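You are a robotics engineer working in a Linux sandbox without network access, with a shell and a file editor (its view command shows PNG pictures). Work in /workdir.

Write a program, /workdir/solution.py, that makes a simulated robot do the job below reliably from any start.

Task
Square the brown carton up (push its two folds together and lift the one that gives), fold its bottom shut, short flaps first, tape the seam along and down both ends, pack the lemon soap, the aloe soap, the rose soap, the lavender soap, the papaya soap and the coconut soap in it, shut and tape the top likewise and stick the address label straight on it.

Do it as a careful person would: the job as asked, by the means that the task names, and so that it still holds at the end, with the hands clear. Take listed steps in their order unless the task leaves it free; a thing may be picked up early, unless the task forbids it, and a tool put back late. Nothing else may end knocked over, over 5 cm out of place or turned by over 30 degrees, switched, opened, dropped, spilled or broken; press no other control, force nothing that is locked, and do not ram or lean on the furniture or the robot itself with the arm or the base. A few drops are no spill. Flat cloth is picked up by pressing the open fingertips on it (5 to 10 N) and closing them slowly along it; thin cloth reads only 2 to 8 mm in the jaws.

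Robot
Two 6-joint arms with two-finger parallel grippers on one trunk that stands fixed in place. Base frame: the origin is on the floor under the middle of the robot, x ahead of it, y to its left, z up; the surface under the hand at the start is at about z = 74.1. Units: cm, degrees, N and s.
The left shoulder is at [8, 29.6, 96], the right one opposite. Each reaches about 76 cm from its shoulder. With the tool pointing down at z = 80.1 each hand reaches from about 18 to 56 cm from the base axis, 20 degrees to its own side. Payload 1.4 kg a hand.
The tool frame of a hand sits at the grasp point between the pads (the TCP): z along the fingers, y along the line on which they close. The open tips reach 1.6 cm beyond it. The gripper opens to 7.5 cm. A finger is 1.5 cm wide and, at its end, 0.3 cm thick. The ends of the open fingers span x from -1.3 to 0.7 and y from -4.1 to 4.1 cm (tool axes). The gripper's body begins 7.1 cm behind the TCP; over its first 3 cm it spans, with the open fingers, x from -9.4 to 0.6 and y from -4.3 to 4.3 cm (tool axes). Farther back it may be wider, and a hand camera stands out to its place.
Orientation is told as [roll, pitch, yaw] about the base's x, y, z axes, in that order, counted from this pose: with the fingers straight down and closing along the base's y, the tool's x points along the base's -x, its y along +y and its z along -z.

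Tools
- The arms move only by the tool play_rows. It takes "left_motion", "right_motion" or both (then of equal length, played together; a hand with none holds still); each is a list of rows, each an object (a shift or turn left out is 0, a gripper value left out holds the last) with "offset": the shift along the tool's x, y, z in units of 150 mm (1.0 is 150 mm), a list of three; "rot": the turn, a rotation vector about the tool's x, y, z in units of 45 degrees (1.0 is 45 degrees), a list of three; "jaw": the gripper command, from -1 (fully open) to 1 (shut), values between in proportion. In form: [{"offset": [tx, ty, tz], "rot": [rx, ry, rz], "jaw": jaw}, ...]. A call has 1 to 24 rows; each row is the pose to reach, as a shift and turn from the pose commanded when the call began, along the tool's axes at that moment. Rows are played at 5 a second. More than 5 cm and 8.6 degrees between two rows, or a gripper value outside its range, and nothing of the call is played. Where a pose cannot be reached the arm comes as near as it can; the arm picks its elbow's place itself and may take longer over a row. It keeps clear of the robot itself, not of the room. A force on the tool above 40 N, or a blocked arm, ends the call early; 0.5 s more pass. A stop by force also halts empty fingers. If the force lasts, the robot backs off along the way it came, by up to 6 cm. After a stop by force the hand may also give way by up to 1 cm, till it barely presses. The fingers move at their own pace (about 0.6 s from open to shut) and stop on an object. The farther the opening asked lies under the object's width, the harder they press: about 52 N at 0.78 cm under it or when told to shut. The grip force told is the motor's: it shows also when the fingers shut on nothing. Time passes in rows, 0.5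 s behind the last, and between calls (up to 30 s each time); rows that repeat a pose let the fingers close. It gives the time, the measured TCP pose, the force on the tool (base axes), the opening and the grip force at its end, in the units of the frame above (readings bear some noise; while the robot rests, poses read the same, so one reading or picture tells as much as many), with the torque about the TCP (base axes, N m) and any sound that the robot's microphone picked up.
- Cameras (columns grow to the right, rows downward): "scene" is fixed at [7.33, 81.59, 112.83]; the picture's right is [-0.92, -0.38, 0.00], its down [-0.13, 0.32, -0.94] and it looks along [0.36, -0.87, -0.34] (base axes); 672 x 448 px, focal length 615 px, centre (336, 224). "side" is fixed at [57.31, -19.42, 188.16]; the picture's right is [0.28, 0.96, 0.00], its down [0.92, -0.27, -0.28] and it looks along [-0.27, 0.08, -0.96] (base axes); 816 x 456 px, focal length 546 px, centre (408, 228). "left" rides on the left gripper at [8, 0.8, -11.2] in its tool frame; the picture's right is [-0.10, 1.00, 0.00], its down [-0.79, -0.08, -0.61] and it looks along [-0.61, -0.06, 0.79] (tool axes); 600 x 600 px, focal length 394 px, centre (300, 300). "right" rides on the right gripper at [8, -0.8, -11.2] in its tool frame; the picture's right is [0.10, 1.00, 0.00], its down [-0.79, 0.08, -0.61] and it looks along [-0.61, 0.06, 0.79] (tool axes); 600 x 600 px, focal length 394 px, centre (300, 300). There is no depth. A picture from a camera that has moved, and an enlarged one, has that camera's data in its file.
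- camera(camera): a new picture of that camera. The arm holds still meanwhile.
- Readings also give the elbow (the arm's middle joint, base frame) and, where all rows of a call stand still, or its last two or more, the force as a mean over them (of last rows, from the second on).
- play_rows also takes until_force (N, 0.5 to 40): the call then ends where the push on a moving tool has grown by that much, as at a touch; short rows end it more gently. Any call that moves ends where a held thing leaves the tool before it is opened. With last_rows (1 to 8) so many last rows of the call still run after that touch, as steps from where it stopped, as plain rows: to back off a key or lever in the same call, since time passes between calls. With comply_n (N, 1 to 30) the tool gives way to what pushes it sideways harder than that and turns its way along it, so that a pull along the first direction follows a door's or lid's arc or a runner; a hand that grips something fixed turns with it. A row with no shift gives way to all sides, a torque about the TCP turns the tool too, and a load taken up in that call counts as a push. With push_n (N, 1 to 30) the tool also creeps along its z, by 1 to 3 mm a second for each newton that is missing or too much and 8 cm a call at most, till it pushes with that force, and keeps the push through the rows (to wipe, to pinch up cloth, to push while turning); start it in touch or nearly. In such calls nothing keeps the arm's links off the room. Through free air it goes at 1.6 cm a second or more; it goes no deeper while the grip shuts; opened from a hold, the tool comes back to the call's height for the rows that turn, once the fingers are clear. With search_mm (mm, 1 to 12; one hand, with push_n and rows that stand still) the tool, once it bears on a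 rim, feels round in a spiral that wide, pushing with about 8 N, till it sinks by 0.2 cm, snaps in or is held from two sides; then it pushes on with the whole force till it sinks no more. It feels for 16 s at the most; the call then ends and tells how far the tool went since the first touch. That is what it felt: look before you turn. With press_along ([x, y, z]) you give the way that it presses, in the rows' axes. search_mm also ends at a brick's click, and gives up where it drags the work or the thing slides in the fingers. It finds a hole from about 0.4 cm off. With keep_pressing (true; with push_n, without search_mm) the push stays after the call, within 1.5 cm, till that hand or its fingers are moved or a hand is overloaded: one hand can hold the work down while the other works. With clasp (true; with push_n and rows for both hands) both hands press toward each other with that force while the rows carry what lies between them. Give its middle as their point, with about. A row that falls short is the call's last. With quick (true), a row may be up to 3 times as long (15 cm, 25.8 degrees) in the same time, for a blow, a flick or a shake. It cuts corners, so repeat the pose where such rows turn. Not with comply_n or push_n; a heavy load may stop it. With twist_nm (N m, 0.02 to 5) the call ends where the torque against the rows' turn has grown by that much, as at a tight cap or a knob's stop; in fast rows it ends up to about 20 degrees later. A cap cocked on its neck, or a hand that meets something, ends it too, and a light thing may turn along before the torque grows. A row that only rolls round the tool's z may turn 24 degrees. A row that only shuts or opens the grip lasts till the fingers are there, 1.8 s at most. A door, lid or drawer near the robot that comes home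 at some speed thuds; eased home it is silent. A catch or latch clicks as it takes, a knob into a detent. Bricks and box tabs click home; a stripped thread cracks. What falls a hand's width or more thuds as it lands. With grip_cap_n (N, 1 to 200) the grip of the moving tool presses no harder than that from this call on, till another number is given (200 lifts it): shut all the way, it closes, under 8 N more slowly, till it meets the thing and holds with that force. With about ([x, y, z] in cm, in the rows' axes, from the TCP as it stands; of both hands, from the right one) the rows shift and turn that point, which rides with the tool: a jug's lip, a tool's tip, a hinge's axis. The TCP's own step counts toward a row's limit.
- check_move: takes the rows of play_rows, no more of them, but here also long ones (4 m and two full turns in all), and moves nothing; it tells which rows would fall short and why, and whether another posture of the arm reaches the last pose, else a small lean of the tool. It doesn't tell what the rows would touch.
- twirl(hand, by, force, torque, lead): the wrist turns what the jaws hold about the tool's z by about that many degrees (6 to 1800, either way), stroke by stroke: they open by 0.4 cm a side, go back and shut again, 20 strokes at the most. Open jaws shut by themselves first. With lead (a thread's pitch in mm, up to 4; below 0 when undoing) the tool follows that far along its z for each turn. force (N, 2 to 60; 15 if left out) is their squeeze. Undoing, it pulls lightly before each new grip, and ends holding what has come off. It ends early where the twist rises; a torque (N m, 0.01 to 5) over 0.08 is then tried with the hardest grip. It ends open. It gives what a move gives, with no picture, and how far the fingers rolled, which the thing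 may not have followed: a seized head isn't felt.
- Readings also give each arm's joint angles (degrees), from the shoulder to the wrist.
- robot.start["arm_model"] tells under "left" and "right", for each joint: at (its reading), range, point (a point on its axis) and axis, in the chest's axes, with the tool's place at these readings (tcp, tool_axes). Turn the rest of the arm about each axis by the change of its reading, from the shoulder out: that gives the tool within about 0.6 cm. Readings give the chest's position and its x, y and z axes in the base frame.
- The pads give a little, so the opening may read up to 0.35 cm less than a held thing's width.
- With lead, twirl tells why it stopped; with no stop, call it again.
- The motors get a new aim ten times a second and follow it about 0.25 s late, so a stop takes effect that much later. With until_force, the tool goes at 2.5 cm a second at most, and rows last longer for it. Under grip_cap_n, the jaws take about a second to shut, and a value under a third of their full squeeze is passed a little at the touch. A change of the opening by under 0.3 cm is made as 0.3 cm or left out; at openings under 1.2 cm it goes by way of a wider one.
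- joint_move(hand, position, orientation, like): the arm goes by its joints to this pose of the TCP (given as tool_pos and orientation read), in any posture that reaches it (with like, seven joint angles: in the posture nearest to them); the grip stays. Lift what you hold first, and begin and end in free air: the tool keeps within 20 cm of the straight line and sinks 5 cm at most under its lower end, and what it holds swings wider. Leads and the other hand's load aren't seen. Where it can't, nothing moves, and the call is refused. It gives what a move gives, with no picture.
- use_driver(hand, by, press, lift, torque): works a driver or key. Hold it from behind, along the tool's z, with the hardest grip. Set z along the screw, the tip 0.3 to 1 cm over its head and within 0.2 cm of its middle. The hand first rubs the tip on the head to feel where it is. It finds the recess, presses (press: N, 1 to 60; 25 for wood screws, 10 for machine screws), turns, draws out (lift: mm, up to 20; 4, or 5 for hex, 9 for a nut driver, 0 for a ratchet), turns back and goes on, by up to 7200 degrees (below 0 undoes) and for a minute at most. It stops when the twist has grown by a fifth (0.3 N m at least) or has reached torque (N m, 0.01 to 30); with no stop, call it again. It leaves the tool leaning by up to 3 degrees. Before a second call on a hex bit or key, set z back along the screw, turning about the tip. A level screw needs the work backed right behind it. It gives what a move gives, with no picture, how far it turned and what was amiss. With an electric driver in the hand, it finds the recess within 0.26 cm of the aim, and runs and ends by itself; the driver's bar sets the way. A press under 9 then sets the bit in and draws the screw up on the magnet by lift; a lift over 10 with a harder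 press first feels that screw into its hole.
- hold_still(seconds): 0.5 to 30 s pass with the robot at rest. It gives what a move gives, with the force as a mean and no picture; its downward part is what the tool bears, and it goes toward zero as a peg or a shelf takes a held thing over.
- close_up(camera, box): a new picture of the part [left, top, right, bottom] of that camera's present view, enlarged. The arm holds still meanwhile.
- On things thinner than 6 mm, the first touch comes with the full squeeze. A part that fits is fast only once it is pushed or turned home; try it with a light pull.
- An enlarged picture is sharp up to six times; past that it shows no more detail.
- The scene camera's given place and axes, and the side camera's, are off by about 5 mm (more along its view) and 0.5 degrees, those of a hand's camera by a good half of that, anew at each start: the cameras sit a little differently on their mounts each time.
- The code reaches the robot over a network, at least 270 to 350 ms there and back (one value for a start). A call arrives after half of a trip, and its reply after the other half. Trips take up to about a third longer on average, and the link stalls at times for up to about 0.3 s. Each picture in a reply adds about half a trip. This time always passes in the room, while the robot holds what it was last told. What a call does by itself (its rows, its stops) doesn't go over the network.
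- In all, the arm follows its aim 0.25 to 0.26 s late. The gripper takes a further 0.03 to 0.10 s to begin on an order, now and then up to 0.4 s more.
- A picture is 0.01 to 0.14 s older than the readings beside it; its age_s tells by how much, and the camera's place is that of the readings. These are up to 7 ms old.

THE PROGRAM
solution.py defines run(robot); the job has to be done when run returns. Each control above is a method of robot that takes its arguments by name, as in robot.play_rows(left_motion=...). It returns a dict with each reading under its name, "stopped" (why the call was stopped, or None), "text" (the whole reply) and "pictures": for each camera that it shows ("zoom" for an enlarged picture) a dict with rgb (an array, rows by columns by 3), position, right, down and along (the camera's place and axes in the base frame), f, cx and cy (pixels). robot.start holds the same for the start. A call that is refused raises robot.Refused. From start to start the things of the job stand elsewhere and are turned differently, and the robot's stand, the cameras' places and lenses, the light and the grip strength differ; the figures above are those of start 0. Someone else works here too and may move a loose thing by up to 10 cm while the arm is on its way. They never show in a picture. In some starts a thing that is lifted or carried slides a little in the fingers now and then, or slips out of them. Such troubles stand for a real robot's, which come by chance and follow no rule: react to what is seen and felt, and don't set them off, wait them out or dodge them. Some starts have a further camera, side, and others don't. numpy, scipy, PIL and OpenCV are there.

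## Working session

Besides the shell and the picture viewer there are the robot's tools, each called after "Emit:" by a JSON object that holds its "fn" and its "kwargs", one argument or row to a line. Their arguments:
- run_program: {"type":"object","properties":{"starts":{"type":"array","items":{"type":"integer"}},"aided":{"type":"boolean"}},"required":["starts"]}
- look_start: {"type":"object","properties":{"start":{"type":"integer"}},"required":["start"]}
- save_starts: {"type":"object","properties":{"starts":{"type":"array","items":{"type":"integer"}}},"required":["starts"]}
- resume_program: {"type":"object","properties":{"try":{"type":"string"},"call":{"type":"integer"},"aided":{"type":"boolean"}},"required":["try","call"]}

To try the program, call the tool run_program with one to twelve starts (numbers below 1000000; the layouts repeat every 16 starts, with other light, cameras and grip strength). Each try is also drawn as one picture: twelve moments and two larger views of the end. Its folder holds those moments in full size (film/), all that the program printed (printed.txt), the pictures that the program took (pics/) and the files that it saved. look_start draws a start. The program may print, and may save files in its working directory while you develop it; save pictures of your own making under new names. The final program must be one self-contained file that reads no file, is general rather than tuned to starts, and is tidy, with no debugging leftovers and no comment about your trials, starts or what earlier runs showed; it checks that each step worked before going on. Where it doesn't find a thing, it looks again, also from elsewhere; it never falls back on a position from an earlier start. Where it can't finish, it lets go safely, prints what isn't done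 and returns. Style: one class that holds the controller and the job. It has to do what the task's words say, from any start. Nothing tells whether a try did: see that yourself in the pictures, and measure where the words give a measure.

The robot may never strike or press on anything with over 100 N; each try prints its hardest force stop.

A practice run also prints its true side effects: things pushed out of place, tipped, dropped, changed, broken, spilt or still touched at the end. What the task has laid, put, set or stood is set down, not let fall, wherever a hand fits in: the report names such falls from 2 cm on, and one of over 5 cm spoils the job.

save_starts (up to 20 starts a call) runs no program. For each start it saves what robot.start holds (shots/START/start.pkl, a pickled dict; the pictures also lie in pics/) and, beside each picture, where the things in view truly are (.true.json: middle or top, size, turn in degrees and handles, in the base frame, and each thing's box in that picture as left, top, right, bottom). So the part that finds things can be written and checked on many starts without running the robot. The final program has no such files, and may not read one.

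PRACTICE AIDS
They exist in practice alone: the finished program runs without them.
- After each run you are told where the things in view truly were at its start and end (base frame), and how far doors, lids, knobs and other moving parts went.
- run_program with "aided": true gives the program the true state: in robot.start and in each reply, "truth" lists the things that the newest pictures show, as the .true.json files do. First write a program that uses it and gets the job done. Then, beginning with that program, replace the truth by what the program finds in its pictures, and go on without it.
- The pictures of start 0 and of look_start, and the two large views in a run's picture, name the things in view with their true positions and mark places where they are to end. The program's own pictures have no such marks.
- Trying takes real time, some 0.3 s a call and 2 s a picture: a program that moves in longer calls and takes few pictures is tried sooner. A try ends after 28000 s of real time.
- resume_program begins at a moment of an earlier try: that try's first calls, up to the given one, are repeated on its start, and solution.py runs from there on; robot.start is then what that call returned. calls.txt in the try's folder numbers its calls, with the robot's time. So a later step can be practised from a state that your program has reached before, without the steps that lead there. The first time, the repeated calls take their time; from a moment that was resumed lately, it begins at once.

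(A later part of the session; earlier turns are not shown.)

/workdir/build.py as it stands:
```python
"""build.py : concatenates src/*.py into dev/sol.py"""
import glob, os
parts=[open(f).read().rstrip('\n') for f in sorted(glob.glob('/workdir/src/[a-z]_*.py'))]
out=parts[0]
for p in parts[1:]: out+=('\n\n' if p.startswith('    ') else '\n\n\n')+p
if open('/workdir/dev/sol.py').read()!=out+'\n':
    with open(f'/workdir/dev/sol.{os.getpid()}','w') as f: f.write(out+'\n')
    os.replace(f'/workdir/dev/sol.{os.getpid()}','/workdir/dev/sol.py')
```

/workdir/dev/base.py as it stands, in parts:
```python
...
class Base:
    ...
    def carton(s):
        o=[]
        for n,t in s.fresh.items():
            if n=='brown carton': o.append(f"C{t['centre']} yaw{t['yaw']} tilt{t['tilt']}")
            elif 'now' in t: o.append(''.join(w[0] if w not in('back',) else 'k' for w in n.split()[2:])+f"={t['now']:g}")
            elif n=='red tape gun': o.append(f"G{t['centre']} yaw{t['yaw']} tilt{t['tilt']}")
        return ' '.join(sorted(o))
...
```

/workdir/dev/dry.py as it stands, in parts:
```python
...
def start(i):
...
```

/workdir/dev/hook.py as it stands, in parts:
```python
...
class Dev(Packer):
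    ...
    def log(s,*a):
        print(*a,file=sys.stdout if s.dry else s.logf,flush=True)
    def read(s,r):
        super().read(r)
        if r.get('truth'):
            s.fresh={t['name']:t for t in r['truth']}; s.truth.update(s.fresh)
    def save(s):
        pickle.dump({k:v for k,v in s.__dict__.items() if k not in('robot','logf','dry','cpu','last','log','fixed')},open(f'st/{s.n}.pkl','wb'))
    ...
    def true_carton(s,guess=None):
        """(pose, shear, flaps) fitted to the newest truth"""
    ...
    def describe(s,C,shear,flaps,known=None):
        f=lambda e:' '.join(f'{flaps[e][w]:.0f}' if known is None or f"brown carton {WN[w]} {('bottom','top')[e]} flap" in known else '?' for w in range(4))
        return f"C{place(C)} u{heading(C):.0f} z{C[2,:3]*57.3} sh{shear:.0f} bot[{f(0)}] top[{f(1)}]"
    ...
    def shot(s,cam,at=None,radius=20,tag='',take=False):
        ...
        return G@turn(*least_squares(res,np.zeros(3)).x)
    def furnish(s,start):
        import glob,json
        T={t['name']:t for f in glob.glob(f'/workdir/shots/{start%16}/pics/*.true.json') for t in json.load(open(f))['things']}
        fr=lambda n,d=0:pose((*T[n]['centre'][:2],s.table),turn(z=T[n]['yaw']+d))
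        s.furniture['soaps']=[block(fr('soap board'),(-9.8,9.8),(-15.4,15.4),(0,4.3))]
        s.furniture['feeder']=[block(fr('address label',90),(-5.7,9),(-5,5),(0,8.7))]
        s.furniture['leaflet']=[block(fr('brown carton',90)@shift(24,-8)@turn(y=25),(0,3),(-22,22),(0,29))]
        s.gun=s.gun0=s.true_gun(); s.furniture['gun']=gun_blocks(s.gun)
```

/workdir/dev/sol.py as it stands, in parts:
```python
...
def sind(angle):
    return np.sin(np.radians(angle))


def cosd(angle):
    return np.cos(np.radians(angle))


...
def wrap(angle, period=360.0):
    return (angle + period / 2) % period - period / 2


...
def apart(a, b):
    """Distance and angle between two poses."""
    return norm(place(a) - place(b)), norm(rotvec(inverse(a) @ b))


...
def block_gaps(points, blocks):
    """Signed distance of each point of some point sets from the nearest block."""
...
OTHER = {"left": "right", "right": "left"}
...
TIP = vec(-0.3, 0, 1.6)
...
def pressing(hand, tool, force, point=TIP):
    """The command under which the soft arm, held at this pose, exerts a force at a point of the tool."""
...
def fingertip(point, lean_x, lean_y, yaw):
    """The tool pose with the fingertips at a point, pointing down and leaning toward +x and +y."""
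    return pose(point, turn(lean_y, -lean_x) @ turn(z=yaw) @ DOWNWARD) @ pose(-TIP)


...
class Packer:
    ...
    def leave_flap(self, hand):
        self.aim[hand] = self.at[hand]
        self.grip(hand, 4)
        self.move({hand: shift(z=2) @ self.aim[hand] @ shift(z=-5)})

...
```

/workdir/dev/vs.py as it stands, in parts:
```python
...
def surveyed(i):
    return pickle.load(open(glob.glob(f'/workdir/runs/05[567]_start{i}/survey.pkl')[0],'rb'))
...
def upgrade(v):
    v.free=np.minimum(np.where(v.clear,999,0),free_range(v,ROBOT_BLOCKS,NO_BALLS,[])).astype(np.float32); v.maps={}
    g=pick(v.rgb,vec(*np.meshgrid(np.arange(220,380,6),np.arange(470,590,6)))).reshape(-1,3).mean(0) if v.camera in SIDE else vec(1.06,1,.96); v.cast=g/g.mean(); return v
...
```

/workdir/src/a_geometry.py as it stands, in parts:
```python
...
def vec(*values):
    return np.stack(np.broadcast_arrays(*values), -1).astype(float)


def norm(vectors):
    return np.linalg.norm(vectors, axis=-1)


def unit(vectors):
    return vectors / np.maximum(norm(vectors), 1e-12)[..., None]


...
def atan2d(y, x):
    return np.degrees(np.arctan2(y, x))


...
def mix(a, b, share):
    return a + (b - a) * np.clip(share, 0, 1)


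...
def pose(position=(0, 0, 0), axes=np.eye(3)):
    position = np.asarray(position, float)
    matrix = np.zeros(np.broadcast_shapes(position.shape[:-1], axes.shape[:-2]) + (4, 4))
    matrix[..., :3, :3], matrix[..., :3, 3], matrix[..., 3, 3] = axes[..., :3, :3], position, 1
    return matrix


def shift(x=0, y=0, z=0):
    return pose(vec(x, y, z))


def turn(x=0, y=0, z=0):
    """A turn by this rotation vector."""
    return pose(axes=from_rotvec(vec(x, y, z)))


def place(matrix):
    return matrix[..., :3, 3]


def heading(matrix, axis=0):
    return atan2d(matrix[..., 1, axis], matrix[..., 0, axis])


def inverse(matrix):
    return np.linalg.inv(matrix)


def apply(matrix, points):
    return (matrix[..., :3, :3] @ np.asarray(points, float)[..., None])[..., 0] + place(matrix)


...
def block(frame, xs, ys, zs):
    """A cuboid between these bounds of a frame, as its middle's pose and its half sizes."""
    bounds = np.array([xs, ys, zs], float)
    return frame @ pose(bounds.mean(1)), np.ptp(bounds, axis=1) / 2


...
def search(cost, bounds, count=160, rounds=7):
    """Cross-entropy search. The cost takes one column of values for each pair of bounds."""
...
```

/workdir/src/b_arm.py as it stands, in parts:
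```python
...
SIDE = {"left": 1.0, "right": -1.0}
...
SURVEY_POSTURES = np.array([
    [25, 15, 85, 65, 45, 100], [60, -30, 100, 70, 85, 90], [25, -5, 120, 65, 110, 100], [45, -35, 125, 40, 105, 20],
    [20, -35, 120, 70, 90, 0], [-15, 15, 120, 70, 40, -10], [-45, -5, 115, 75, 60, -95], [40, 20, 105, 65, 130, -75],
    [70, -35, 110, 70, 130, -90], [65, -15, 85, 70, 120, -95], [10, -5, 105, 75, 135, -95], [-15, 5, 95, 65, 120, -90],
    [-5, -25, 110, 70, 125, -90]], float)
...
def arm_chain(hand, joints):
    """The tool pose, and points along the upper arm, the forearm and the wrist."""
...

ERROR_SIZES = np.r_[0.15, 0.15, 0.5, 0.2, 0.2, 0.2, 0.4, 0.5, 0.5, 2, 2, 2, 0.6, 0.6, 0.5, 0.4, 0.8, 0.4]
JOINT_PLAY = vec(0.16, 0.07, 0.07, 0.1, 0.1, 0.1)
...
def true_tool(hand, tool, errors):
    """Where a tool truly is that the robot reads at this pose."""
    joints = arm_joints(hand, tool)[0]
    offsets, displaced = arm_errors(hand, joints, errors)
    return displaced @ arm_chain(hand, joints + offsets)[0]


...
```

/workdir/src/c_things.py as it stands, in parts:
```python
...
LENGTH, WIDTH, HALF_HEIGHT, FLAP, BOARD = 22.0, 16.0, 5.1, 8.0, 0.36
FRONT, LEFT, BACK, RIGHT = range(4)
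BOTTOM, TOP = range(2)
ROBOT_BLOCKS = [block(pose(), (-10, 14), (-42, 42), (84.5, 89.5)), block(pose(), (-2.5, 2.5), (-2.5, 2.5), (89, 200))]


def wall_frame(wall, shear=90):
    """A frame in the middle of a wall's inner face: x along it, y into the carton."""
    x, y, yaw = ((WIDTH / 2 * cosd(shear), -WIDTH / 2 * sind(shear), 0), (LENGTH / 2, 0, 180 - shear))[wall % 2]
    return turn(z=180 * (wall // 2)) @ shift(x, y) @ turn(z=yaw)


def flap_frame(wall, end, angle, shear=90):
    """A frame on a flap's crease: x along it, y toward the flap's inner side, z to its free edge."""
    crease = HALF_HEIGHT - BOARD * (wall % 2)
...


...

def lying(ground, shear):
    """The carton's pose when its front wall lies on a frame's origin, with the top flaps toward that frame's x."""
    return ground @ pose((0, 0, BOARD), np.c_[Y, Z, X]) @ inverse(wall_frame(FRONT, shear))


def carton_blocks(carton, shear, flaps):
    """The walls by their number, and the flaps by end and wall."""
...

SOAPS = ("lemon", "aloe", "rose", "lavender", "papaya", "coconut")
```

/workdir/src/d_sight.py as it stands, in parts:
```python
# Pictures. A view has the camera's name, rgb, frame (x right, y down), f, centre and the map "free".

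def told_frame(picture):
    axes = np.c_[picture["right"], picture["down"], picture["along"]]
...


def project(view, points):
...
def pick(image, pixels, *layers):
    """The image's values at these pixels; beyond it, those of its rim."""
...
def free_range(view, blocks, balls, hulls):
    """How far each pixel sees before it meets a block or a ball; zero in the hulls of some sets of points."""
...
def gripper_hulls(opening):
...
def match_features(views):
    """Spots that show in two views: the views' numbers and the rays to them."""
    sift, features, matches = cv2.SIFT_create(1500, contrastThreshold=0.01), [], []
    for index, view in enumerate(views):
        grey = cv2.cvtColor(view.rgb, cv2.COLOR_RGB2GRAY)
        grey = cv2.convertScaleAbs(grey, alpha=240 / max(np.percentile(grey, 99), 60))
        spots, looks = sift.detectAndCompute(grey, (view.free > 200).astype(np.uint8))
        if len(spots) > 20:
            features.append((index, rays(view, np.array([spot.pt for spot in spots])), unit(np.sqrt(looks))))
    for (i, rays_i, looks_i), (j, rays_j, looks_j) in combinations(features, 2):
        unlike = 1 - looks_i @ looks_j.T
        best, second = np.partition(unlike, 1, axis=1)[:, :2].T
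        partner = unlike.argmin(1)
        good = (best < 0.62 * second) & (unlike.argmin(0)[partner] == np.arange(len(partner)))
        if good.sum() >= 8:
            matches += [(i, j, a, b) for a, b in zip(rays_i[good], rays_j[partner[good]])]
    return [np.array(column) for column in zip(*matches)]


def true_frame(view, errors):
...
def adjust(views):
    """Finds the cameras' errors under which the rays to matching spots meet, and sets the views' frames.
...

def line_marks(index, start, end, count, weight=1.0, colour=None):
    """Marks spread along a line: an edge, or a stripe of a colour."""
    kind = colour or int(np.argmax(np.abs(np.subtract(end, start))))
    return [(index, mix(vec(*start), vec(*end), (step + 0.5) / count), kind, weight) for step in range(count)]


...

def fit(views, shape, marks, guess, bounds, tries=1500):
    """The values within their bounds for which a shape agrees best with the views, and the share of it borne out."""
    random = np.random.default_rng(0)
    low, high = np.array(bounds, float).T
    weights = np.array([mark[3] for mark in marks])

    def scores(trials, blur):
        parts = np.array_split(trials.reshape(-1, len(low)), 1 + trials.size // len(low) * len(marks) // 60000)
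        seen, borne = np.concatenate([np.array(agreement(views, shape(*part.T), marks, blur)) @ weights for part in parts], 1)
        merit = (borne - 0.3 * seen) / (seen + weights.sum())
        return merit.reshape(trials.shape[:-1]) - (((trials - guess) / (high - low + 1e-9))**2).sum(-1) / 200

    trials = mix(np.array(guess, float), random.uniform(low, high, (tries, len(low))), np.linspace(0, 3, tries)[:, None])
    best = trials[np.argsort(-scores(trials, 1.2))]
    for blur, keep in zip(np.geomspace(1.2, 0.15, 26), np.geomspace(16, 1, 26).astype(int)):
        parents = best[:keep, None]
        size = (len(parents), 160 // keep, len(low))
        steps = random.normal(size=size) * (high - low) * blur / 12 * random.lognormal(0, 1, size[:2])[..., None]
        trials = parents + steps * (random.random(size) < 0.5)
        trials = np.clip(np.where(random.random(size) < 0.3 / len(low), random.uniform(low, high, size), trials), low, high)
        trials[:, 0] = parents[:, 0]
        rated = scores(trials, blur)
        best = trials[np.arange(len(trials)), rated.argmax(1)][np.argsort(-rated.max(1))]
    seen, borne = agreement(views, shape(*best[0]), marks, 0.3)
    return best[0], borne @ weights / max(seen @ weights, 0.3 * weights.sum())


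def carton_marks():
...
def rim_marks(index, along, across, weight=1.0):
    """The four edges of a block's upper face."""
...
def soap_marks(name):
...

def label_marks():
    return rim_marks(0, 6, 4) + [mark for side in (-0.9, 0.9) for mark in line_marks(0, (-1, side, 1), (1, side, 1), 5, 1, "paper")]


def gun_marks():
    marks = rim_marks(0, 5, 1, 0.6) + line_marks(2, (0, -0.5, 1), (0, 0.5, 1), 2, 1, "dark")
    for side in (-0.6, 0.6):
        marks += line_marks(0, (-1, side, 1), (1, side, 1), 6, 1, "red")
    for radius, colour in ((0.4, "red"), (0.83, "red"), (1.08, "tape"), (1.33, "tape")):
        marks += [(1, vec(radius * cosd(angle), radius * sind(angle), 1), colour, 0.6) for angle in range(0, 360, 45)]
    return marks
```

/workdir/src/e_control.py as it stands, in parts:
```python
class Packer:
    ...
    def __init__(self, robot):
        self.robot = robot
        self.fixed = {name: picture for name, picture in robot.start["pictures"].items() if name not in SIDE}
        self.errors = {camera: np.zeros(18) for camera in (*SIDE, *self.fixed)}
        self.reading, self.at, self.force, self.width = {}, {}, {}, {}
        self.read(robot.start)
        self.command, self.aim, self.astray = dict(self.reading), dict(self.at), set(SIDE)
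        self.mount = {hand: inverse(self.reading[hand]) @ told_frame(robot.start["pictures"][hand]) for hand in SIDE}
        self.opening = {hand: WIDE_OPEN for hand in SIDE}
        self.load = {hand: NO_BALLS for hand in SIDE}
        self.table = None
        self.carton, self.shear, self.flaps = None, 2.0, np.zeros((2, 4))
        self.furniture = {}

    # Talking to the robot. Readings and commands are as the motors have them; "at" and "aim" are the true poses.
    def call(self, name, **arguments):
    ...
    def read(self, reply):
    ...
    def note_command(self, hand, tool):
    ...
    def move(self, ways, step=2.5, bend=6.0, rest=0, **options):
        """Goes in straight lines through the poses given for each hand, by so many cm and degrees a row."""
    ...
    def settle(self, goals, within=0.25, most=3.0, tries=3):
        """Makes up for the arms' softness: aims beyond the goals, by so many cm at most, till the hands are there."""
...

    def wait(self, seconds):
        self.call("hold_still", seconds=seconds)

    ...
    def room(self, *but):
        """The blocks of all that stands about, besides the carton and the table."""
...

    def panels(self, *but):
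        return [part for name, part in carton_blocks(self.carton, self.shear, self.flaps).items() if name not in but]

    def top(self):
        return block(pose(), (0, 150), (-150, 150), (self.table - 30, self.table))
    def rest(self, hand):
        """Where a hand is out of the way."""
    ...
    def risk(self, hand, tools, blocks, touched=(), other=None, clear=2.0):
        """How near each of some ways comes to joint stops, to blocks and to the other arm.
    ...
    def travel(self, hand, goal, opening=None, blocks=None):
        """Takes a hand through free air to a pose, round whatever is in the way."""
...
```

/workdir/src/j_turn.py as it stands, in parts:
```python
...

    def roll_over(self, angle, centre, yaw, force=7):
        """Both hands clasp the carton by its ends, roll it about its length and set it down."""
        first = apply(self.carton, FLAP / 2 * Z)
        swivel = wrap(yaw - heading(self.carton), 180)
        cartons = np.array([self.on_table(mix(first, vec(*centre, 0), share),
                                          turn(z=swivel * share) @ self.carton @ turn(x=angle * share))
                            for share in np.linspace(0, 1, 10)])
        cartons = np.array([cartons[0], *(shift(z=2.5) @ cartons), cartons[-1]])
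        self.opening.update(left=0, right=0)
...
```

View /workdir/tmp/m.png

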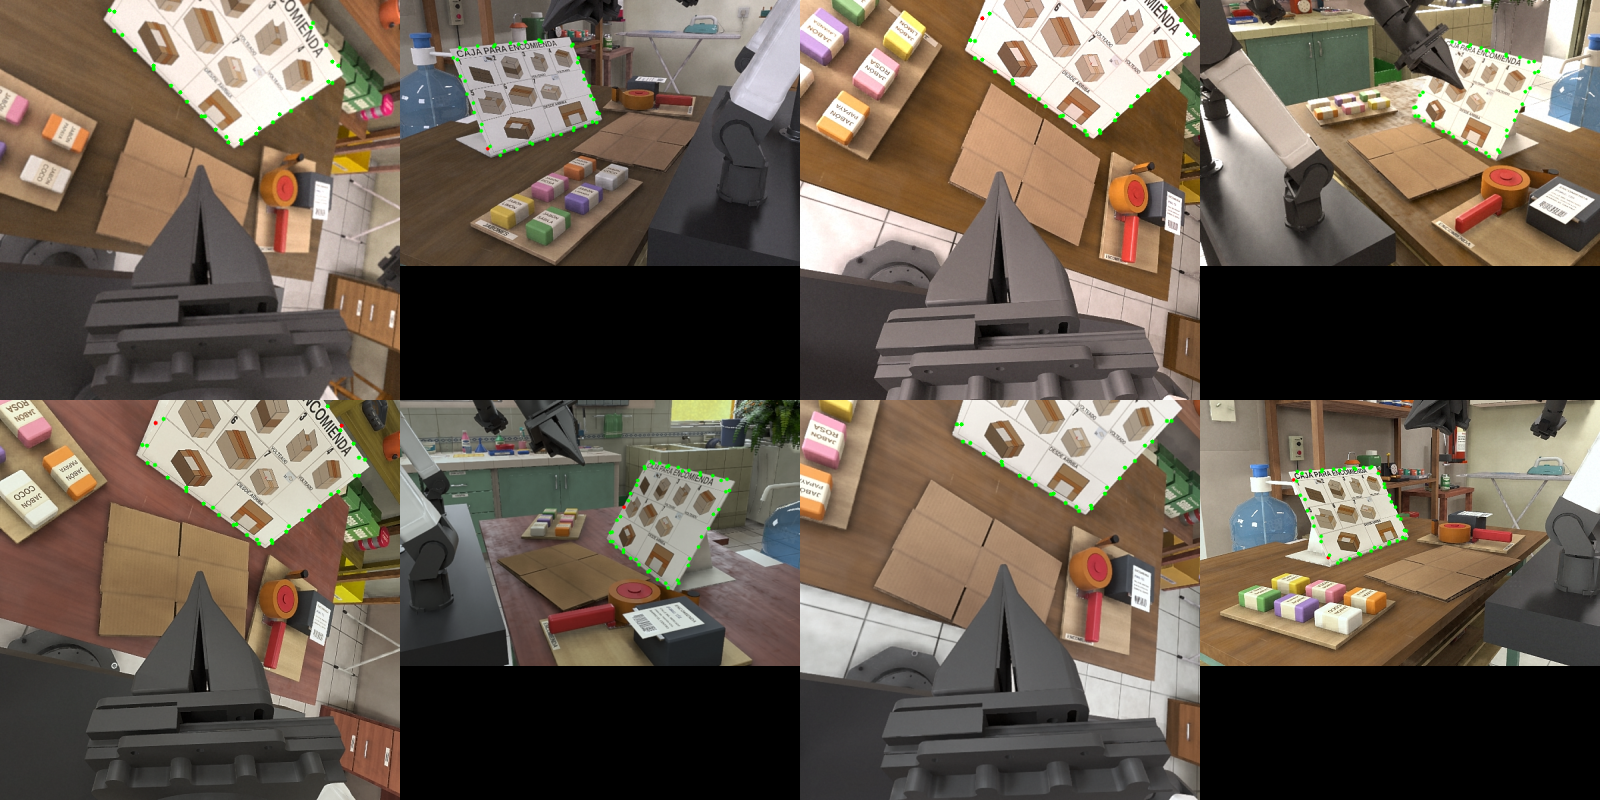

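```bash
cd /workdir && python3 - <<'E'
p='/workdir/src/d_sight.py'; s=open(p).read()
s=s.replace('''def fit(views, shape, marks, guess, bounds, tries=1500):
    """The values within their bounds for which a shape agrees best with the views, and the share of it borne out."""
    random = np.random.default_rng(0)
    low, high = np.array(bounds, float).T
''','''def fit(views, shape, marks, guess, spans):
    """The values, within spans of a guess, for which a shape agrees best with the views, and the share of it borne out.

    The first four values are x, y, z and yaw.
    """
    random = np.random.default_rng(0)
    guess = np.array(guess, float)
    low, high, tries = guess - spans, guess + spans, int(np.clip(spans[0] * spans[1] * spans[3] / 3, 600, 20000))
''')
s=s.replace("trials = mix(np.array(guess, float), random","trials = mix(guess, random")
s=s.replace('''def line_marks(index''','''def best_views(views, centre, reach, count=7):
    """The views of hand cameras that together show a level square best, and those of the fixed cameras."""
    points = centre + vec(*np.meshgrid(*[np.linspace(-reach, reach, 7)] * 2), 0).reshape(-1, 3)
    cover = np.array([(pick(view.free, project(view, points)) > norm(points - place(view.frame)))
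                      * unit(place(view.frame) - points)[:, 2] * (view.camera in SIDE) for view in views])
    chosen, need = [view for view in views if view.camera not in SIDE], np.ones(len(points))
    for _ in range(min(count, len(views) - len(chosen))):
        index = np.argmax(cover @ need)
        chosen.append(views[index])
        need, cover[index] = need * (1 - 0.6 * cover[index]), -1
    return chosen


def line_marks(index''')
s=s[:s.index("def label_marks")]+'''def paper_marks():
    return rim_marks(0, 6, 5) + [mark for side in (-0.93, 0.93) for mark in line_marks(0, (-1, side, 1), (1, side, 1), 5, 1, "paper")]


'''+s[s.index("def gun_marks"):].rstrip()+'''


MODELS = {"label": (label_shape, paper_marks()), "leaflet": (leaflet_shape, paper_marks()), "gun": (gun_shape, gun_marks()),
          "soap board": (board_shape, rim_marks(0, 8, 8)), "tool board": (board_shape, rim_marks(0, 8, 8)),
          "table edge": (table_shape, line_marks(0, (-1, -1, 1), (-1, 1, 1), 30)),
          **{name: (soap_shape, soap_marks(name)) for name in SOAPS}}
'''
s=s.replace('''# Pictures. A view has the camera's name, rgb, frame (x right, y down), f, centre and the map "free".''','''# Pictures. A view has the camera's name, rgb, colour cast, frame (x right, y down), f, centre and the map "free".''')
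open(p,'w').write(s)

p='/workdir/src/a_geometry.py'; s=open(p).read()
s=s.replace('''def place(matrix)''','''def level(x, y, z, yaw):
    return shift(x, y, z) @ turn(z=yaw)


def place(matrix)''')
open(p,'w').write(s)

p='/workdir/src/c_things.py'; s=open(p).read()
s=s[:s.index("SOAPS = (")]+'''# The frames of the other things lie in their upper faces, that of the leaflet at its foot.

SOAPS = ("lemon", "aloe", "rose", "lavender", "papaya", "coconut")
LABEL_HALF = vec(5.7, 3.8, 0.05)


def soap_shape(top, width):
    return [(top @ shift(z=-0.31 * width), np.multiply.outer(width, (0.772, 0.5, 0.31)))]


def board_shape(top, length, width):
    return [(top @ shift(z=-0.6), vec(length, width, 1.2) / 2)]


def label_shape(label):
    return [(label @ shift(z=-LABEL_HALF[2]), LABEL_HALF)]


def leaflet_shape(foot):
    return [block(foot @ turn(y=-60), (0, 30.1), (-21, 21), (-0.2, 0))]


def table_shape(edge):
    return [block(edge, (0, 60), (-48, 48), (-2, 0))]


def feeder_blocks(label):
    return [block(label, (-3.5, 8.6), (-5.9, 5.9), (-8.6, 0)), *label_shape(label)]


BULK = {"gun": gun_blocks, "label": feeder_blocks, "table edge": lambda edge: []}
'''
open(p,'w').write(s)

p='/workdir/src/e_control.py'; s=open(p).read()
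s=s.replace('''        self.table = None
''','''        self.table = 74.5
''').replace('''        self.furniture = {}
''','''        self.found, self.furniture = {}, {}
''').replace('''    def panels(self, *but):
        return''','''    def panels(self, *but):
        if self.carton is None:
            return []
        return''')
open(p,'w').write(s)
p='/workdir/src/b_arm.py'; s=open(p).read()
s=s.replace("ERROR_SIZES = np.r_[0.15, 0.15, 0.5, 0.2, 0.2, 0.2, 0.4, 0.5, 0.5, 2, 2, 2, 0.6, 0.6, 0.5, 0.4, 0.8, 0.4]","ERROR_SIZES = np.r_[0.15, 0.15, 0.5, 0.2, 0.2, 0.2, 0.3, 0.3, 0.3, 2.5, 2.5, 2.5, 0.8, 0.5, 0.4, 0.3, 0.8, 0.3]")
open(p,'w').write(s)
E
rm src/f_survey.py; cat > src/f_look.py <<'E'
    # Looking

    def see(self, camera, target=None, radius=22):
        """A new view. That of a fixed camera is enlarged round the target."""
        if camera in SIDE:
            return self.view(camera, self.call("camera", camera=camera)["pictures"][camera])
        whole = self.view(camera, self.fixed[camera])
        size = vec(*whole.rgb.shape[1::-1])
        half = size * min(0.5, whole.f * radius / norm(target - place(whole.frame)) / size[1])
        middle = np.clip(project(whole, target), half, size - half)
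        box = np.r_[middle - half, middle + half].astype(int).tolist()
        return self.view(camera, self.call("close_up", camera=camera, box=box)["pictures"]["zoom"])

    def view(self, camera, picture):
        view = SimpleNamespace(camera=camera, rgb=np.ascontiguousarray(picture["rgb"], np.uint8), f=picture["f"],
                               centre=vec(picture["cx"], picture["cy"]) - 0.5, told=told_frame(picture),
                               tool=self.reading.get(camera), cast=vec(1.06, 1, 0.96), maps={})
        view.frame, hulls = true_frame(view, self.errors[camera]), []
        if camera in SIDE:
            grey_gripper = view.rgb[470:590, 220:380].mean((0, 1))
            view.cast = grey_gripper / grey_gripper.mean()
            hulls = [apply(self.at[camera], points) for points in gripper_hulls(self.width[camera])]
        balls = np.concatenate([np.c_[self.balls(hand)[:2]] + vec(0, 0, 0, 0.8) for hand in SIDE if hand != camera])
        view.free = free_range(view, ROBOT_BLOCKS, balls, hulls)
        return view

    def viewpoint(self, hand, target, distance, slant):
        """A tool pose with the target in the clear part of its picture, seen from above at about this slant to +x and +y."""
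        outward = atan2d(target[1] - 30 * SIDE[hand], target[0] - 6)
        camera = pose(axes=np.c_[-Y, -X, -Z]) @ turn(x=-19) @ inverse(self.mount[hand])
        blocks = self.room() + self.panels() + [self.top()]

        def tool(slant_x, slant_y, spin, far):
            return pose(target) @ turn(-slant_y, slant_x) @ turn(z=outward + spin) @ shift(z=far) @ camera

        def cost(*values):
            amiss = (vec(*values)[:, 0] - vec(*slant, 0, distance)) / vec(20, 20, 80, distance / 5)
            return self.risk(hand, tool(*values), blocks, clear=4) + (amiss**2).sum(-1)

        return tool(*search(cost, [(-60, 60), (-60, 60), (-110, 110), (0.7 * distance, 1.6 * distance)])[0])

    def survey(self):
        """Looks the table over from many postures. That also shows how far the readings are off."""
        low = min(place(tool)[2] for tool in self.at.values())
        self.furniture["unseen"] = [block(pose(), (0, 150), (-150, 150), (0, min(88, low - 6))),
                                    block(pose(), (46, 150), (-45, 45), (0, 104))]
        views = []
        self.travel("left", self.rest("left"), 0)
        for hand in ("right", "left"):
            for tool in arm_chain(hand, SURVEY_POSTURES)[0]:
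                self.travel(hand, tool, 0)
                views.append(self.see(hand))
        views += [self.see(camera, vec(48, -5, 80), 40) for camera in self.fixed]
        self.errors, _, support = adjust(views)
        if min(support[hand] for hand in SIDE) < 200:
            raise RuntimeError("the cameras show too little to go by")
        self.fixed = {camera: picture for camera, picture in self.fixed.items() if support[camera] > 25}
        for hand in SIDE:
            self.at[hand] = true_tool(hand, self.reading[hand], self.errors[hand])
            self.note_command(hand, self.command[hand])
        self.log(support)
        return [view for view in views if view.camera in (*SIDE, *self.fixed)]

    def find_things(self, views):
        self.carton = lying(shift(40, 0, self.table), self.shear)
        if not self.fit_carton(best_views(views, place(self.carton), 24), (20, 22, 3, 30, 0)):
            self.look_at_carton(spans=(20, 22, 3, 45, 0))
        self.table = place(self.ground())[2]
        x, y, z = *place(self.carton)[:2], self.table
        self.seek("leaflet", views, (x + 24, y, z, 0), (14, 25, 0.3, 45))
        self.seek("table edge", views, (x - 20, y, z, 0), (9, 0, 0, 15))
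        self.seek("label", views, (44, y - 42, z + 8.5, 0), (20, 22, 1, 35))
        self.seek("gun", views, (32, y - 30, z + 3.9, 0), (20, 22, 0.5, 45))
        label = self.frame("label")
        self.seek("tool board", views, (*apply(label, (-1.5, 6.8, 0))[:2], z + 1.2, heading(label), 32, 26.5), (5, 5, 0, 20, 2, 2))
        for name in SOAPS:
            self.seek(name, views, (50, y + 38, z + 4.2, 0, 4.85), (32, 28, 0.6, 100, 0.6))
        middle = np.median([self.found[name][:2] for name in SOAPS], 0)
        self.seek("soap board", views, (*middle, z + 1.2, 0, 21, 30), (6, 6, 0, 100, 3, 4))
        del self.furniture["unseen"]

    def frame(self, name):
        return level(*self.found[name][:4])

    def note(self, name, values):
        self.found[name] = np.array(values, float)
        self.furniture[name] = BULK.get(name, MODELS[name][0])(self.frame(name), *values[4:])

    def seek(self, name, views, guess, spans):
        """Finds a thing within spans of a guess of its x, y, z, yaw and sizes; if need be, in new views from elsewhere."""
        shape, marks = MODELS[name]
        target, spans = vec(*guess[:3]), np.array(spans, float)
        hand = "left" if target[1] > place(self.carton)[1] - 15 else "right"
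        for slant in ((-10, 0), (-30, 25), (-30, -25), None):
            values, quality = fit(best_views(views, target, max(spans[:2])), lambda *at: shape(level(*at[:4]), *at[4:]),
                                  marks, guess, spans)
            self.sought(name, values, quality, views)
            if quality > (0.72 if name in (*SOAPS, "gun", "label") else 0.6):
                return self.note(name, values)
            if slant is None:
                raise RuntimeError(f"the {name} can't be found")
            self.travel(hand, self.viewpoint(hand, target, 36, slant))
            views, spans[:2] = views + [self.see(hand)], spans[:2] + 3

    def ground(self):
        """The frame on the table under the front wall of the carton while it lies."""
        return self.carton @ inverse(lying(pose(), self.shear))

    def fit_carton(self, views, spans, end=None):
        """Fits the carton's x, y, z, yaw and shear anew, and the flaps of one end. Tells whether the views bear it out."""
        def state(x, y, z, yaw, shear, *angles):
            flaps = self.flaps.tolist()
            if angles:
                flaps[end] = angles
            sheared = wall_frame(FRONT, self.shear) @ inverse(wall_frame(FRONT, shear)) if abs(self.carton[2, 2]) < 0.5 else pose()
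            return level(x, y, z, yaw) @ pose(axes=self.carton) @ sheared, shear, flaps

        angles = () if end is None else self.flaps[end]
        values, quality = fit(views, lambda *at: list(carton_blocks(*state(*at)).values()), carton_marks(),
                              (*place(self.carton), 0, self.shear, *angles), np.r_[spans, [60] * len(angles)])
        if quality > 0.55:
            self.carton, self.shear, flaps = state(*values)
            self.flaps = np.array(flaps)
        self.fitted(views, quality)
        return quality > 0.55

    def look_at_carton(self, end=None, hands=("right", "left"), spans=(12, 12, 0, 30, 0)):
        """Sees how the carton stands, and the flaps of one end, with these hands' cameras and the fixed ones."""
        target = self.bulk_middle(self.carton)
        for slant in ((-15, 40), (-35, 25), (0, 25)):
            for hand in hands:
                self.travel(hand, self.viewpoint(hand, target, 40, vec(*slant) * vec(1, SIDE[hand])))
            if self.fit_carton([self.see(camera, target) for camera in (*hands, *self.fixed)], spans, end):
                return
            spans = np.multiply(spans, 1.4)
        raise RuntimeError("the carton isn't as it should be")

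    def corners(self, carton):
        signs = vec(*np.meshgrid((-1, 1), (-1, 1), (-1, 1))).reshape(8, 3)
        return np.concatenate([apply(middle, signs * half) for middle, half in carton_blocks(carton, self.shear, self.flaps).values()])

    def bulk_middle(self, carton):
        corners = self.corners(carton)
        return (corners.min(0) + corners.max(0)) / 2

    def on_table(self, centre, axes):
        """The pose in which the carton, turned so, touches the table with its bulk over a point."""
        turned = pose(axes=axes)
        return pose((*(centre[:2] - self.bulk_middle(turned)[:2]), self.table - self.corners(turned)[:, 2].min()), axes)
E
grep -h support runs/05[567]*/log.txt | head -0; head -qn 200 runs/05[567]_start*/log.txt | grep "'scene'" | cut -c1-100
```

```text
{'left': 1807, 'right': 1981, 'scene': 20, 'side': 390} 
{'left': 2364, 'right': 1771, 'scene': 241, 'side': 198} 
{'left': 3666, 'right': 2540, 'scene': 341, 'side': 261} 
{'left': 1850, 'right': 1784, 'scene': 265, 'side': 369} 
{'left': 2288, 'right': 1909, 'scene': 199, 'side': 170} 
{'left': 3854, 'right': 2285, 'scene': 476, 'side': 563} 
{'left': 2754, 'right': 2089, 'scene': 139, 'side': 374} 
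{'left': 2752, 'right': 1998, 'scene': 83, 'side': 281} 
{'left': 2145, 'right': 2077, 'scene': 145, 'side': 399} 
{'left': 1629, 'right': 1635, 'scene': 65, 'side': 331} 
{'left': 3177, 'right': 1875, 'scene': 327, 'side': 523} 
{'left': 2011, 'right': 2107, 'scene': 108, 'side': 368} 
{'left': 1986, 'right': 2420, 'scene': 238, 'side': 152} 
{'left': 2179, 'right': 2269, 'scene': 176, 'side': 378} 
{'left': 1762, 'right': 2076, 'scene': 290, 'side': 238} 
{'left': 1973, 'right': 2355, 'scene': 321, 'side': 279} 
```

```bash
cd /workdir && python3 - <<'E'
p='/workdir/src/d_sight.py'; s=open(p).read()
s=s.replace("        if good.sum() >= 8:\n","        if good.sum() >= 8 and apart(views[i].told, views[j].told)[0] > 1:\n")
open(p,'w').write(s)
p='/workdir/src/f_look.py'; s=open(p).read()
s=s.replace("        views += [self.see(camera, vec(48, -5, 80), 40) for camera in self.fixed]\n","        views += [self.see(camera, vec(*target)) for camera in self.fixed for target in ((45, 25, 76), (58, -8, 82), (42, -42, 76))]\n")
open(p,'w').write(s)
p='/workdir/src/e_control.py'; s=open(p).read()
s=s.replace('''    def wait(self, seconds):''','''    def resisted(self, hand, direction):
        """About how hard the fingertips push that way, as the arm's bending shows."""
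        give = apply(pressing(hand, self.at[hand], direction), TIP) - apply(self.at[hand], TIP)
        return (apply(self.aim[hand], TIP) - apply(self.at[hand], TIP)) @ give / (give @ give)

    def wait(self, seconds):''')
open(p,'w').write(s)
E
cat > src/g_square.py <<'E'
    # Squaring up

    def choose_station(self):
        """The spot on the table where the carton is to stand for the work on it."""
        outline = vec(*np.meshgrid(np.linspace(-11.5, 11.5, 5), np.linspace(-8.5, 8.5, 3)), 0).reshape(-1, 3)

        def cost(x, y):
            points = apply(level(x, y, self.table + 0.6, WORK_YAW), outline)
            crowding = np.maximum(4 - block_gaps(points, self.room()), 0).max(-1)
            overhang = np.maximum(-1 - apply(inverse(self.frame("table edge")), points)[..., 0], 0).max(-1)
            return crowding**2 + overhang**2 + (np.hypot(x - 37, y + 7)[:, 0] / 5)**2

        self.station = vec(*search(cost, [(25, 55), (-30, 20)])[0], self.table)

    def rolled(self, angle, yaw, count=10):
        """The carton's poses as it is rolled about its length, on the table, and brought to its station."""
        first, swivel = self.bulk_middle(self.carton), wrap(yaw - heading(self.carton), 180)
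        return np.array([self.on_table(mix(first, self.station, share), turn(z=swivel * share) @ self.carton @ turn(x=angle * share))
                         for share in np.linspace(0, 1, count)])

    @staticmethod
    def opening_arc(shears, slide):
        """Each fingertip's place, lean and force while the lying carton opens and slides right, and how far it has slid."""
        def by(*pairs):
            return np.interp(shears, *zip(*pairs))

        slid, radius = by((50, 0), (95, slide)), by((45, WIDTH), (90, WIDTH - 2.5))
        force = by((15, 24), (35, 9), (50, 5), (90, 3.5), (115, 5))
        left = vec(0, LENGTH / 2 + by((60, 0.35), (115, 1.2)) - slid, by((35, 0), (50, 1.2)))
        right = vec(0, -LENGTH / 2 - 0.5 - slid - radius * cosd(shears), radius * sind(shears) + by((60, -0.7), (120, 0.6)))
        return {"left": (left, by((70, -28), (112, -52)), vec(0, -force, by((20, -6), (45, 0)))),
                "right": (right, by((25, -8), (90, 22)), vec(0, force, by((90, 0), (115, -3))))}, slid

    def open_tube(self):
        """Pushes the carton's two folds together and lifts the right one. Tells whether it gave."""
        ground, leans = self.ground(), {}
        slide = np.clip(place(ground)[1] - self.station[1] + 2, 6, 12)
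        self.opening.update(left=0, right=0)

        def tip(hand, point, sideways, force=(0, 0, 0), lean=None):
            tool = ground @ pose(point, turn(x=sideways)) @ fingertip((0, 0, 0), leans[hand] if lean is None else lean, 0, 0)
            return pressing(hand, tool, force @ ground[:3, :3].T) if np.any(force) else tool

        def follow(first, last):
            arc = self.opening_arc(np.linspace(first, last, int(abs(last - first) / 5) + 2), slide)[0]
            self.move({hand: tip(hand, *arc[hand]) for hand in SIDE}, step=1.5)

        shears = np.linspace(2, 112, 8)
        arc, slid = self.opening_arc(shears, slide)
        panels = list(carton_blocks(lying(ground @ shift(y=-slid), shears), shears, self.flaps).values())
        for hand in SIDE:
            (leans[hand],), risk = search(lambda lean: np.abs(lean[:, 0] - 10) / 20 + self.risk(
                hand, tip(hand, *arc[hand][:2], lean=lean), ROBOT_BLOCKS, self.room() + panels, self.rest(OTHER[hand]), 1), [(-15, 35)], 40, 3)
            self.log('arc', hand, round(leans[hand]), round(risk, 1))
        folds = {"left": (LENGTH / 2 + 0.3, -28, 6), "right": (-LENGTH / 2 - WIDTH - 0.3, -8, 2)}

        def at_folds(gap, height, squeeze=0, lean_on=0):
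            return {hand: tip(hand, (0, y + gap * SIDE[hand], height), sideways, vec(0, -squeeze * SIDE[hand], -lean_on * down))
                    for hand, (y, sideways, down) in folds.items()}

        for hand, tool in at_folds(1.4, 10).items():
            self.travel(hand, tool)
        if self.carton_moved(1.5):
            return False
        ground = self.ground()
        self.move(at_folds(1.4, 2.5))
        self.move(at_folds(1.4, -0.3, 0, 0.8), step=0.5)
        self.move(at_folds(0, 0, 4, 1), step=0.8)
        if self.shear < 10:
            self.move(at_folds(0, 0, 24, 1), step=0.8, bend=3)
            self.move({"right": tip("right", (0, folds["right"][0], 3), vec(-12, 10, -8), 24 * Y)}, step=0.8, bend=2.5)
            self.shot('scene', tag='pop')
        follow(12 if self.shear < 10 else 30, 45)
        gave = self.resisted("right", ground[:3, 1]) > 2.2
        self.log('gave', self.resisted("right", ground[:3, 1]), self.resisted("left", -ground[:3, 1]))
        if gave:
            follow(50, 112)
            self.shot('scene', tag='held')
            self.wait(4)
            ground, slide, self.shear = ground @ shift(y=-slide), 0, 58.0
            self.carton = lying(ground, self.shear)
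            follow(105, 70)
        arc = self.opening_arc(60 if gave else 45, 0)[0]
        self.move({hand: tip(hand, point + vec(0, vec(2, 3, 3) * SIDE[hand], vec(1, 2, 8)), sideways)
                   for hand, (point, sideways, _) in arc.items()}, step=1.5)
        return gave

    def carton_moved(self, limit, hands=SIDE, end=None):
        """Looks from where the hands are, and tells whether the carton is farther than this from where it was."""
        before, target = self.carton, self.bulk_middle(self.carton)
        if not self.fit_carton([self.see(camera, target) for camera in (*hands, *self.fixed)], (12, 12, 0, 30, 0), end):
            return True
        return np.dot(apart(before, self.carton), (1, 0.15)) > limit

    def stand_up(self):
        """The left hand takes the lying carton by its uppermost bottom flap and stands it on its top flaps."""
        cartons = self.rolled(90, WORK_YAW, 13)
        cartons = shift(z=np.interp(range(13), [0, 2, 10, 12], [0, 1.5, 1.5, 0])) @ cartons
        share = np.linspace(0, 1, 13)

        def way(along, lean, flip, slant):
            bends = mix(slant, np.maximum(0.55 * slant - 10, 0), share)
            tools = cartons @ flap_frame(BACK, BOTTOM, -bends, self.shear) @ pinch(along, lean, flip)
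            entry = pose(place(cartons[0] @ flap_frame(BACK, BOTTOM, 0, self.shear) @ pinch(along, lean, flip)), tools[..., :1, :, :])
            return entry @ shift(z=vec(-5.5, 0)), tools

        def cost(*values):
            entry, tools = way(*values)
            self.opening["left"] = 6
            risk = self.risk("left", entry, self.room(), self.panels(), self.rest("right"), 1.5)
            self.opening["left"] = 0
            risk += self.risk("left", tools[:, ::3], self.room(), panels, self.rest("right"))
            return risk + ((vec(*values)[:, 0] / vec(8, 60, 99, 25))**2).sum(-1)

        panels = [part for name, part in carton_blocks(cartons[::3], self.shear, self.flaps).items() if name != (BOTTOM, BACK)]
        values, risk = search(cost, [(-8, 8), (-70, 70), (-1, 1), (0, 45)])
        self.log('stand', values, round(risk, 1))
        entry, tools = way(*values)
        self.travel("right", self.rest("right"))
        self.travel("left", entry[0], 6)
        if self.carton_moved(1.5, ["left"]):
            return False
        self.move({"left": entry[1]}, step=1.5)
        self.settle({"left": entry[1]}, within=0.5, tries=1)
        self.opening["left"] = 0
        self.move({"left": tools[0]}, step=0.6, rest=3)
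        self.shot('scene', tag='grip')
        if not self.holds("left", BOARD):
            self.leave_flap("left")
            return False
        self.move({"left": tools[:11]})
        self.move({"left": tools[11:]}, step=0.8)
        self.carton = cartons[-1]
        self.shot('scene', tag='stands')
        return self.holds("left", BOARD)

    def holds(self, hand, width):
        return self.dry or 0.3 * width < self.width[hand] < 1.2 * width + 0.5
E
python3 - <<'E'
p='/workdir/src/c_things.py'; s=open(p).read()
s=s.replace('''def lying(''','''def pinch(along, lean, flip):
    """A tool pose on a flap's free edge, in the flap's frame."""
    return shift(along, -BOARD / 2, FLAP - 2) @ turn(y=180 + lean) @ turn(z=180 * (flip > 0))


def lying(''').replace("BOTTOM, TOP = range(2)\n","BOTTOM, TOP = range(2)\nWORK_YAW = 112.0\n")
open(p,'w').write(s)
p='/workdir/src/j_turn.py'; s=open(p).read()
s=s[:s.index("    def on_table")]+s[s.index("    def roll_over"):]
open(p,'w').write(s)
p='/workdir/dev/hook.py'; s=open(p).read()
s=s[:s.index("    def furnish")]+'''    gauge=np.zeros(3); lean_on_truth=True
    def pack_views(s,views,tag):
        out=[]
        for v in views:
            out.append(SimpleNamespace(**{**v.__dict__,'maps':{},'rgb':cv2.imencode('.png',v.rgb)[1],'free':cv2.imencode('.png',np.minimum(v.free,255).astype(np.uint8))[1]}))
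        return out
    def see(s,camera,*a,**k):
        if s.dry: return None
        v=super().see(camera,*a,**k); s.save(); v.n=s.n; return v
    def true_thing(s,name):
        t=s.truth.get({'gun':'red tape gun','label':'address label'}.get(name,name+' soap'))
        if t is None: return None
        if name=='gun': return np.r_[t['handles'][0]+s.gauge+vec(.45,.15,0)@turn(z=t['yaw'])[:3,:3].T,t['yaw']]
        return np.r_[t['centre']+s.gauge+Z*(t['size'][2]/2 if name in SOAPS else -.15),t['yaw']+90]
    def sought(s,name,values,quality,views):
        t=s.true_thing(name)
        s.log(f'#{s.n} SEEK',name,values,f'q{quality:.2f}','' if t is None else f'err{values[:3]-t[:3]} {wrap(values[3]-t[3],180):.1f}')
        if len(views)<12: pickle.dump(dict(views=s.pack_views(views,name),name=name,values=values,true=t),open(f'st/seek{s.n}.pkl','wb'))
    def seek(s,name,views,guess,spans):
        if s.dry: return s.note(name,guess)
        return super().seek(name,views,guess,spans)
    def fit_carton(s,views,spans,end=None):
        if s.dry: return True
        s._before=(s.carton,s.shear,s.flaps.copy(),spans,end)
        ok=super().fit_carton(views,spans,end)
        return ok or bool(s.truth and s.lean_on_truth)
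    def fitted(s,views,quality):
        st=None; o=''
        if s.truth:
            fresh=s.fresh
            if 'leaflet' not in s.found: s.fresh=s.truth
            st=s.true_carton(); s.fresh=fresh
            if 'leaflet' not in s.found: s.gauge=place(s.carton)-place(st[0]); s.log('gauge',s.gauge)
            st=(pose(s.gauge)@st[0],*st[1:]); d,a=apart(st[0],s.carton); end=s._before[4]
            df=np.zeros(0) if end is None else (s.flaps-st[2])[end]
            o=f'err{place(s.carton)-place(st[0])} {a:.1f} sh{s.shear-st[1]:.0f} f{df.round()}'
            if d>1.2 or a>5 or abs(s.shear-st[1])>6 or (abs(df)>15).any():
                o+=' BAD'
                if s.lean_on_truth: s.carton,s.shear,s.flaps=st
        s.log(f'#{s.n} FIT q{quality:.2f}',s.describe(s.carton,s.shear,s.flaps),o)
        pickle.dump(dict(views=s.pack_views(views,''),before=s._before,after=(s.carton,s.shear,s.flaps),true=st),open(f'st/fit{s.n}.pkl','wb')); s.save()
'''
s=s.replace("s.fresh={t['name']:t for t in r['truth']}; s.truth.update(s.fresh)","""new={t['name']:t for t in r['truth']}
            if r.get('pictures'): s.fresh={**s.fresh,**new} if getattr(s,'looked',0) else new; s.truth.update(new)
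        s.looked=bool(r.get('pictures'))""")
open(p,'w').write(s)
E
cat > tmp/t3.py <<'E'
"""finds all things on the saved surveys; stores the states for dry runs"""
import sys; sys.path.insert(0,'/workdir/dev')
from vs import *
from dry import start
for i in map(int,sys.argv[1:]):
    V,sp,e,T=surveyed(i); V=[upgrade(v) for v in V]; s=Dev(start(i)); s.truth=T; s.dry=False; s.logf=open(f'/workdir/tmp/find{i}.txt','w'); s.furniture['unseen']=[]; t=time.time()
    s.find_things(V); s.choose_station(); print(i,'station',s.station,'flat',place(s.ground()),round(time.time()-t),flush=True)
    pickle.dump({k:getattr(s,k) for k in('carton','table','found','furniture','station')},open(f'/workdir/tmp/found{i}.pkl','wb'))
E
export OMP_NUM_THREADS=1; python3 build.py; (python3 tmp/t3.py 8 9 10 11 12 13 14 15 > tmp/a.txt 2>&1 &) ; python3 tmp/t3.py 0 1 2 3 4 5 6 7; sleep 5; cat tmp/a.txt; grep -h -E "q0\.[0-7]" tmp/find*.txt | sed -E 's/ +/ /g'; sed -E 's/ +/ /g' tmp/find0.txt
```

```text
0 station [36.8 -8.3 74.4] flat [34.6 -7.7 74.4] 18
1 station [38.1 -7.1 75.2] flat [48.2 -2.1 75.2] 17
2 station [37.  -7.  75.4] flat [36.8  3.9 75.4] 17
3 station [39.6 -3.3 74.3] flat [42.7 10.4 74.3] 16
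4 station [37.  -7.  75.4] flat [26.4  0.7 75.4] 16
5 station [37.5 -8.  74.9] flat [ 44.9 -14.2  74.9] 18
6 station [38.2 -7.  75.4] flat [41.1 -5.2 75.4] 20
7 station [37.  -7.  73.8] flat [42.6 -4.1 73.8] 21
8 station [37.  -7.  73.5] flat [44.5  4.  73.5] 17
9 station [37.  -7.  73.6] flat [39.1 -3.3 73.6] 17
10 station [37.  -7.  74.9] flat [39.2  2.5 74.9] 17
11 station [34.2 -7.4 75.1] flat [ 36.4 -11.6  75.1] 17
12 station [37.  -4.8 74.8] flat [36.3  8.6 74.8] 17
13 station [37.  -7.  74.7] flat [41.   5.6 74.7] 18
14 station [37.  -6.9 75.3] flat [44.8  6.4 75.3] 20
Traceback (most recent call last):
  File "/workdir/tmp/t3.py", line 7, in <module>
    s.find_things(V); s.choose_station(); print(i,'station',s.station,'flat',place(s.ground()),round(time.time()-t),flush=True)
    ~~~~~~~~~~~~~^^^
  File "/workdir/dev/sol.py", line 913, in find_things
    self.seek(name, views, (50, y + 38, z + 4.2, 0, 4.85), (32, 28, 0.6, 100, 0.6))
    ~~~~~~~~~^^^^^^^^^^^^^^^^^^^^^^^^^^^^^^^^^^^^^^^^^^^^^^^^^^^^^^^^^^^^^^^^^^^^^^
  File "/workdir/dev/hook.py", line 118, in seek
    return super().seek(name,views,guess,spans)
           ~~~~~~~~~~~~^^^^^^^^^^^^^^^^^^^^^^^^
  File "/workdir/dev/sol.py", line 939, in seek
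    views, spans[:2] = views + [self.see(hand)], spans[:2] + 3
                                ~~~~~~~~^^^^^^
  File "/workdir/dev/hook.py", line 106, in see
    v=super().see(camera,*a,**k); s.save(); v.n=s.n; return v
  File "/workdir/dev/sol.py", line 842, in see
    return self.view(camera, self.call("camera", camera=camera)["pictures"][camera])
                             ~~~~~~~~~~~~~~~~~~~~~~~~~~~~~~~~~~^^^^^^^^^^^^
KeyError: 'pictures'
#0 SEEK tool board [ 46.7 -48.7 76.4 1.5 31.9 26.2] q0.78 
#0 SEEK papaya [ 40.1 30.4 79. -10.2 5. ] q0.74 err[-0.2 -0.2 -0.2] 0.8
#0 SEEK tool board [ 37.8 -46.5 76.1 -4.9 32. 26.1] q0.78 
#0 SEEK tool board [ 34.5 -56. 76.3 -5.9 31.9 26.6] q0.78 
#0 SEEK tool board [ 37.5 -35.6 76. -1.3 31.7 25.8] q0.73 
#0 SEEK tool board [ 44.8 -38.5 75.9 2. 31.8 26.1] q0.75 
#0 SEEK papaya [ 30.1 47.2 78.7 -81.5 4.5] q0.77 err[-0. -0. -0.2] 0.5
#0 SEEK tool board [ 41.2 -38.5 76.5 -4.4 31.8 26.2] q0.74 
#0 SEEK tool board [ 47.8 -44.3 76.8 7.4 31.8 25.7] q0.77 
#0 SEEK papaya [47.3 48.7 79.3 64.8 4.9] q0.72 err[ 0.1 -0.1 -0.1] 0.8
#0 SEEK tool board [ 40.6 -39.7 76.6 -1.5 31.8 25.9] q0.75 
#0 SEEK table edge [28.5 2.5 74.3 -0.7] q0.77 
#0 SEEK tool board [ 48.6 -33.7 75.5 2.6 31.9 26.3] q0.78 
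#0 SEEK soap board [ 53.2 41.8 75.5 -85.1 21.1 28.4] q0.78 
#0 FIT q0.79 C[27.7 -7.2 76. ] u100 z[ 0. 57.3 0. ] sh2 bot[0 0 0 0] top[0 0 0 0] err[0. 0. 0.] 0.2 sh0 f[]
#0 SEEK table edge [14.2 -7.2 75.4 -0.1] q0.71 
#0 SEEK tool board [ 38.2 -44.1 76.6 6.2 31.8 26.4] q0.73 
#0 SEEK tool board [ 42.5 -61.7 76.1 10.3 31.9 26.1] q0.76 
#0 SEEK tool board [ 45.6 -40.2 74.7 -1.1 31.9 26. ] q0.75 
#0 SEEK papaya [74.3 43.8 77.1 7. 5.1] q0.79 err[ 0.3 0.4 -0.3] -4.0
#0 SEEK tool board [ 43.9 -47.4 74.8 3.3 31.8 26.6] q0.79 
gauge [0.1 0.2 0.3]
#0 FIT q0.89 C[ 33.7 -15.7 75.1] u84 z[ 0. 57.3 0. ] sh2 bot[0 0 0 0] top[0 0 0 0] err[0. 0. 0.] 0.1 sh0 f[]
#0 SEEK leaflet [ 58.6 -7.3 74.6 -20.3] q0.96 
#0 SEEK table edge [ 18.7 -15.7 74.4 -2.1] q0.94 
#0 SEEK label [ 43.2 -58.6 82.9 5.9] q0.94 err[ 0. -0.2 0. ] -0.1
#0 SEEK gun [ 31.5 -47.4 78.1 5.5] q0.90 err[ 0. -0.1 -0.4] -0.5
#0 SEEK tool board [ 41. -52. 75.6 5.9 31.9 26.5] q0.81 
#0 SEEK lemon [43.5 34.9 78.1 79.5 4.4] q0.91 err[-0.2 0.1 -0.3] -0.5
#0 SEEK aloe [ 35.4 36.1 78.1 -99.8 4.4] q0.92 err[ 0. -0.1 -0.3] 0.2
#0 SEEK rose [41.8 24.3 78.1 81.3 4.5] q0.95 err[-0.1 0. -0.3] 1.3
#0 SEEK lavender [33.5 25.9 78. 82.9 4.4] q0.92 err[-0.1 0.1 -0.3] 2.9
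#0 SEEK papaya [40. 14. 78. 82.8 4.5] q0.89 err[-0.1 0. -0.4] 2.8
#0 SEEK coconut [31.9 15.4 78. 78.5 4.5] q0.91 err[ 0. 0. -0.4] -1.5
#0 SEEK soap board [37.6 25.5 75.6 -9.9 19.4 30.3] q0.86 
```

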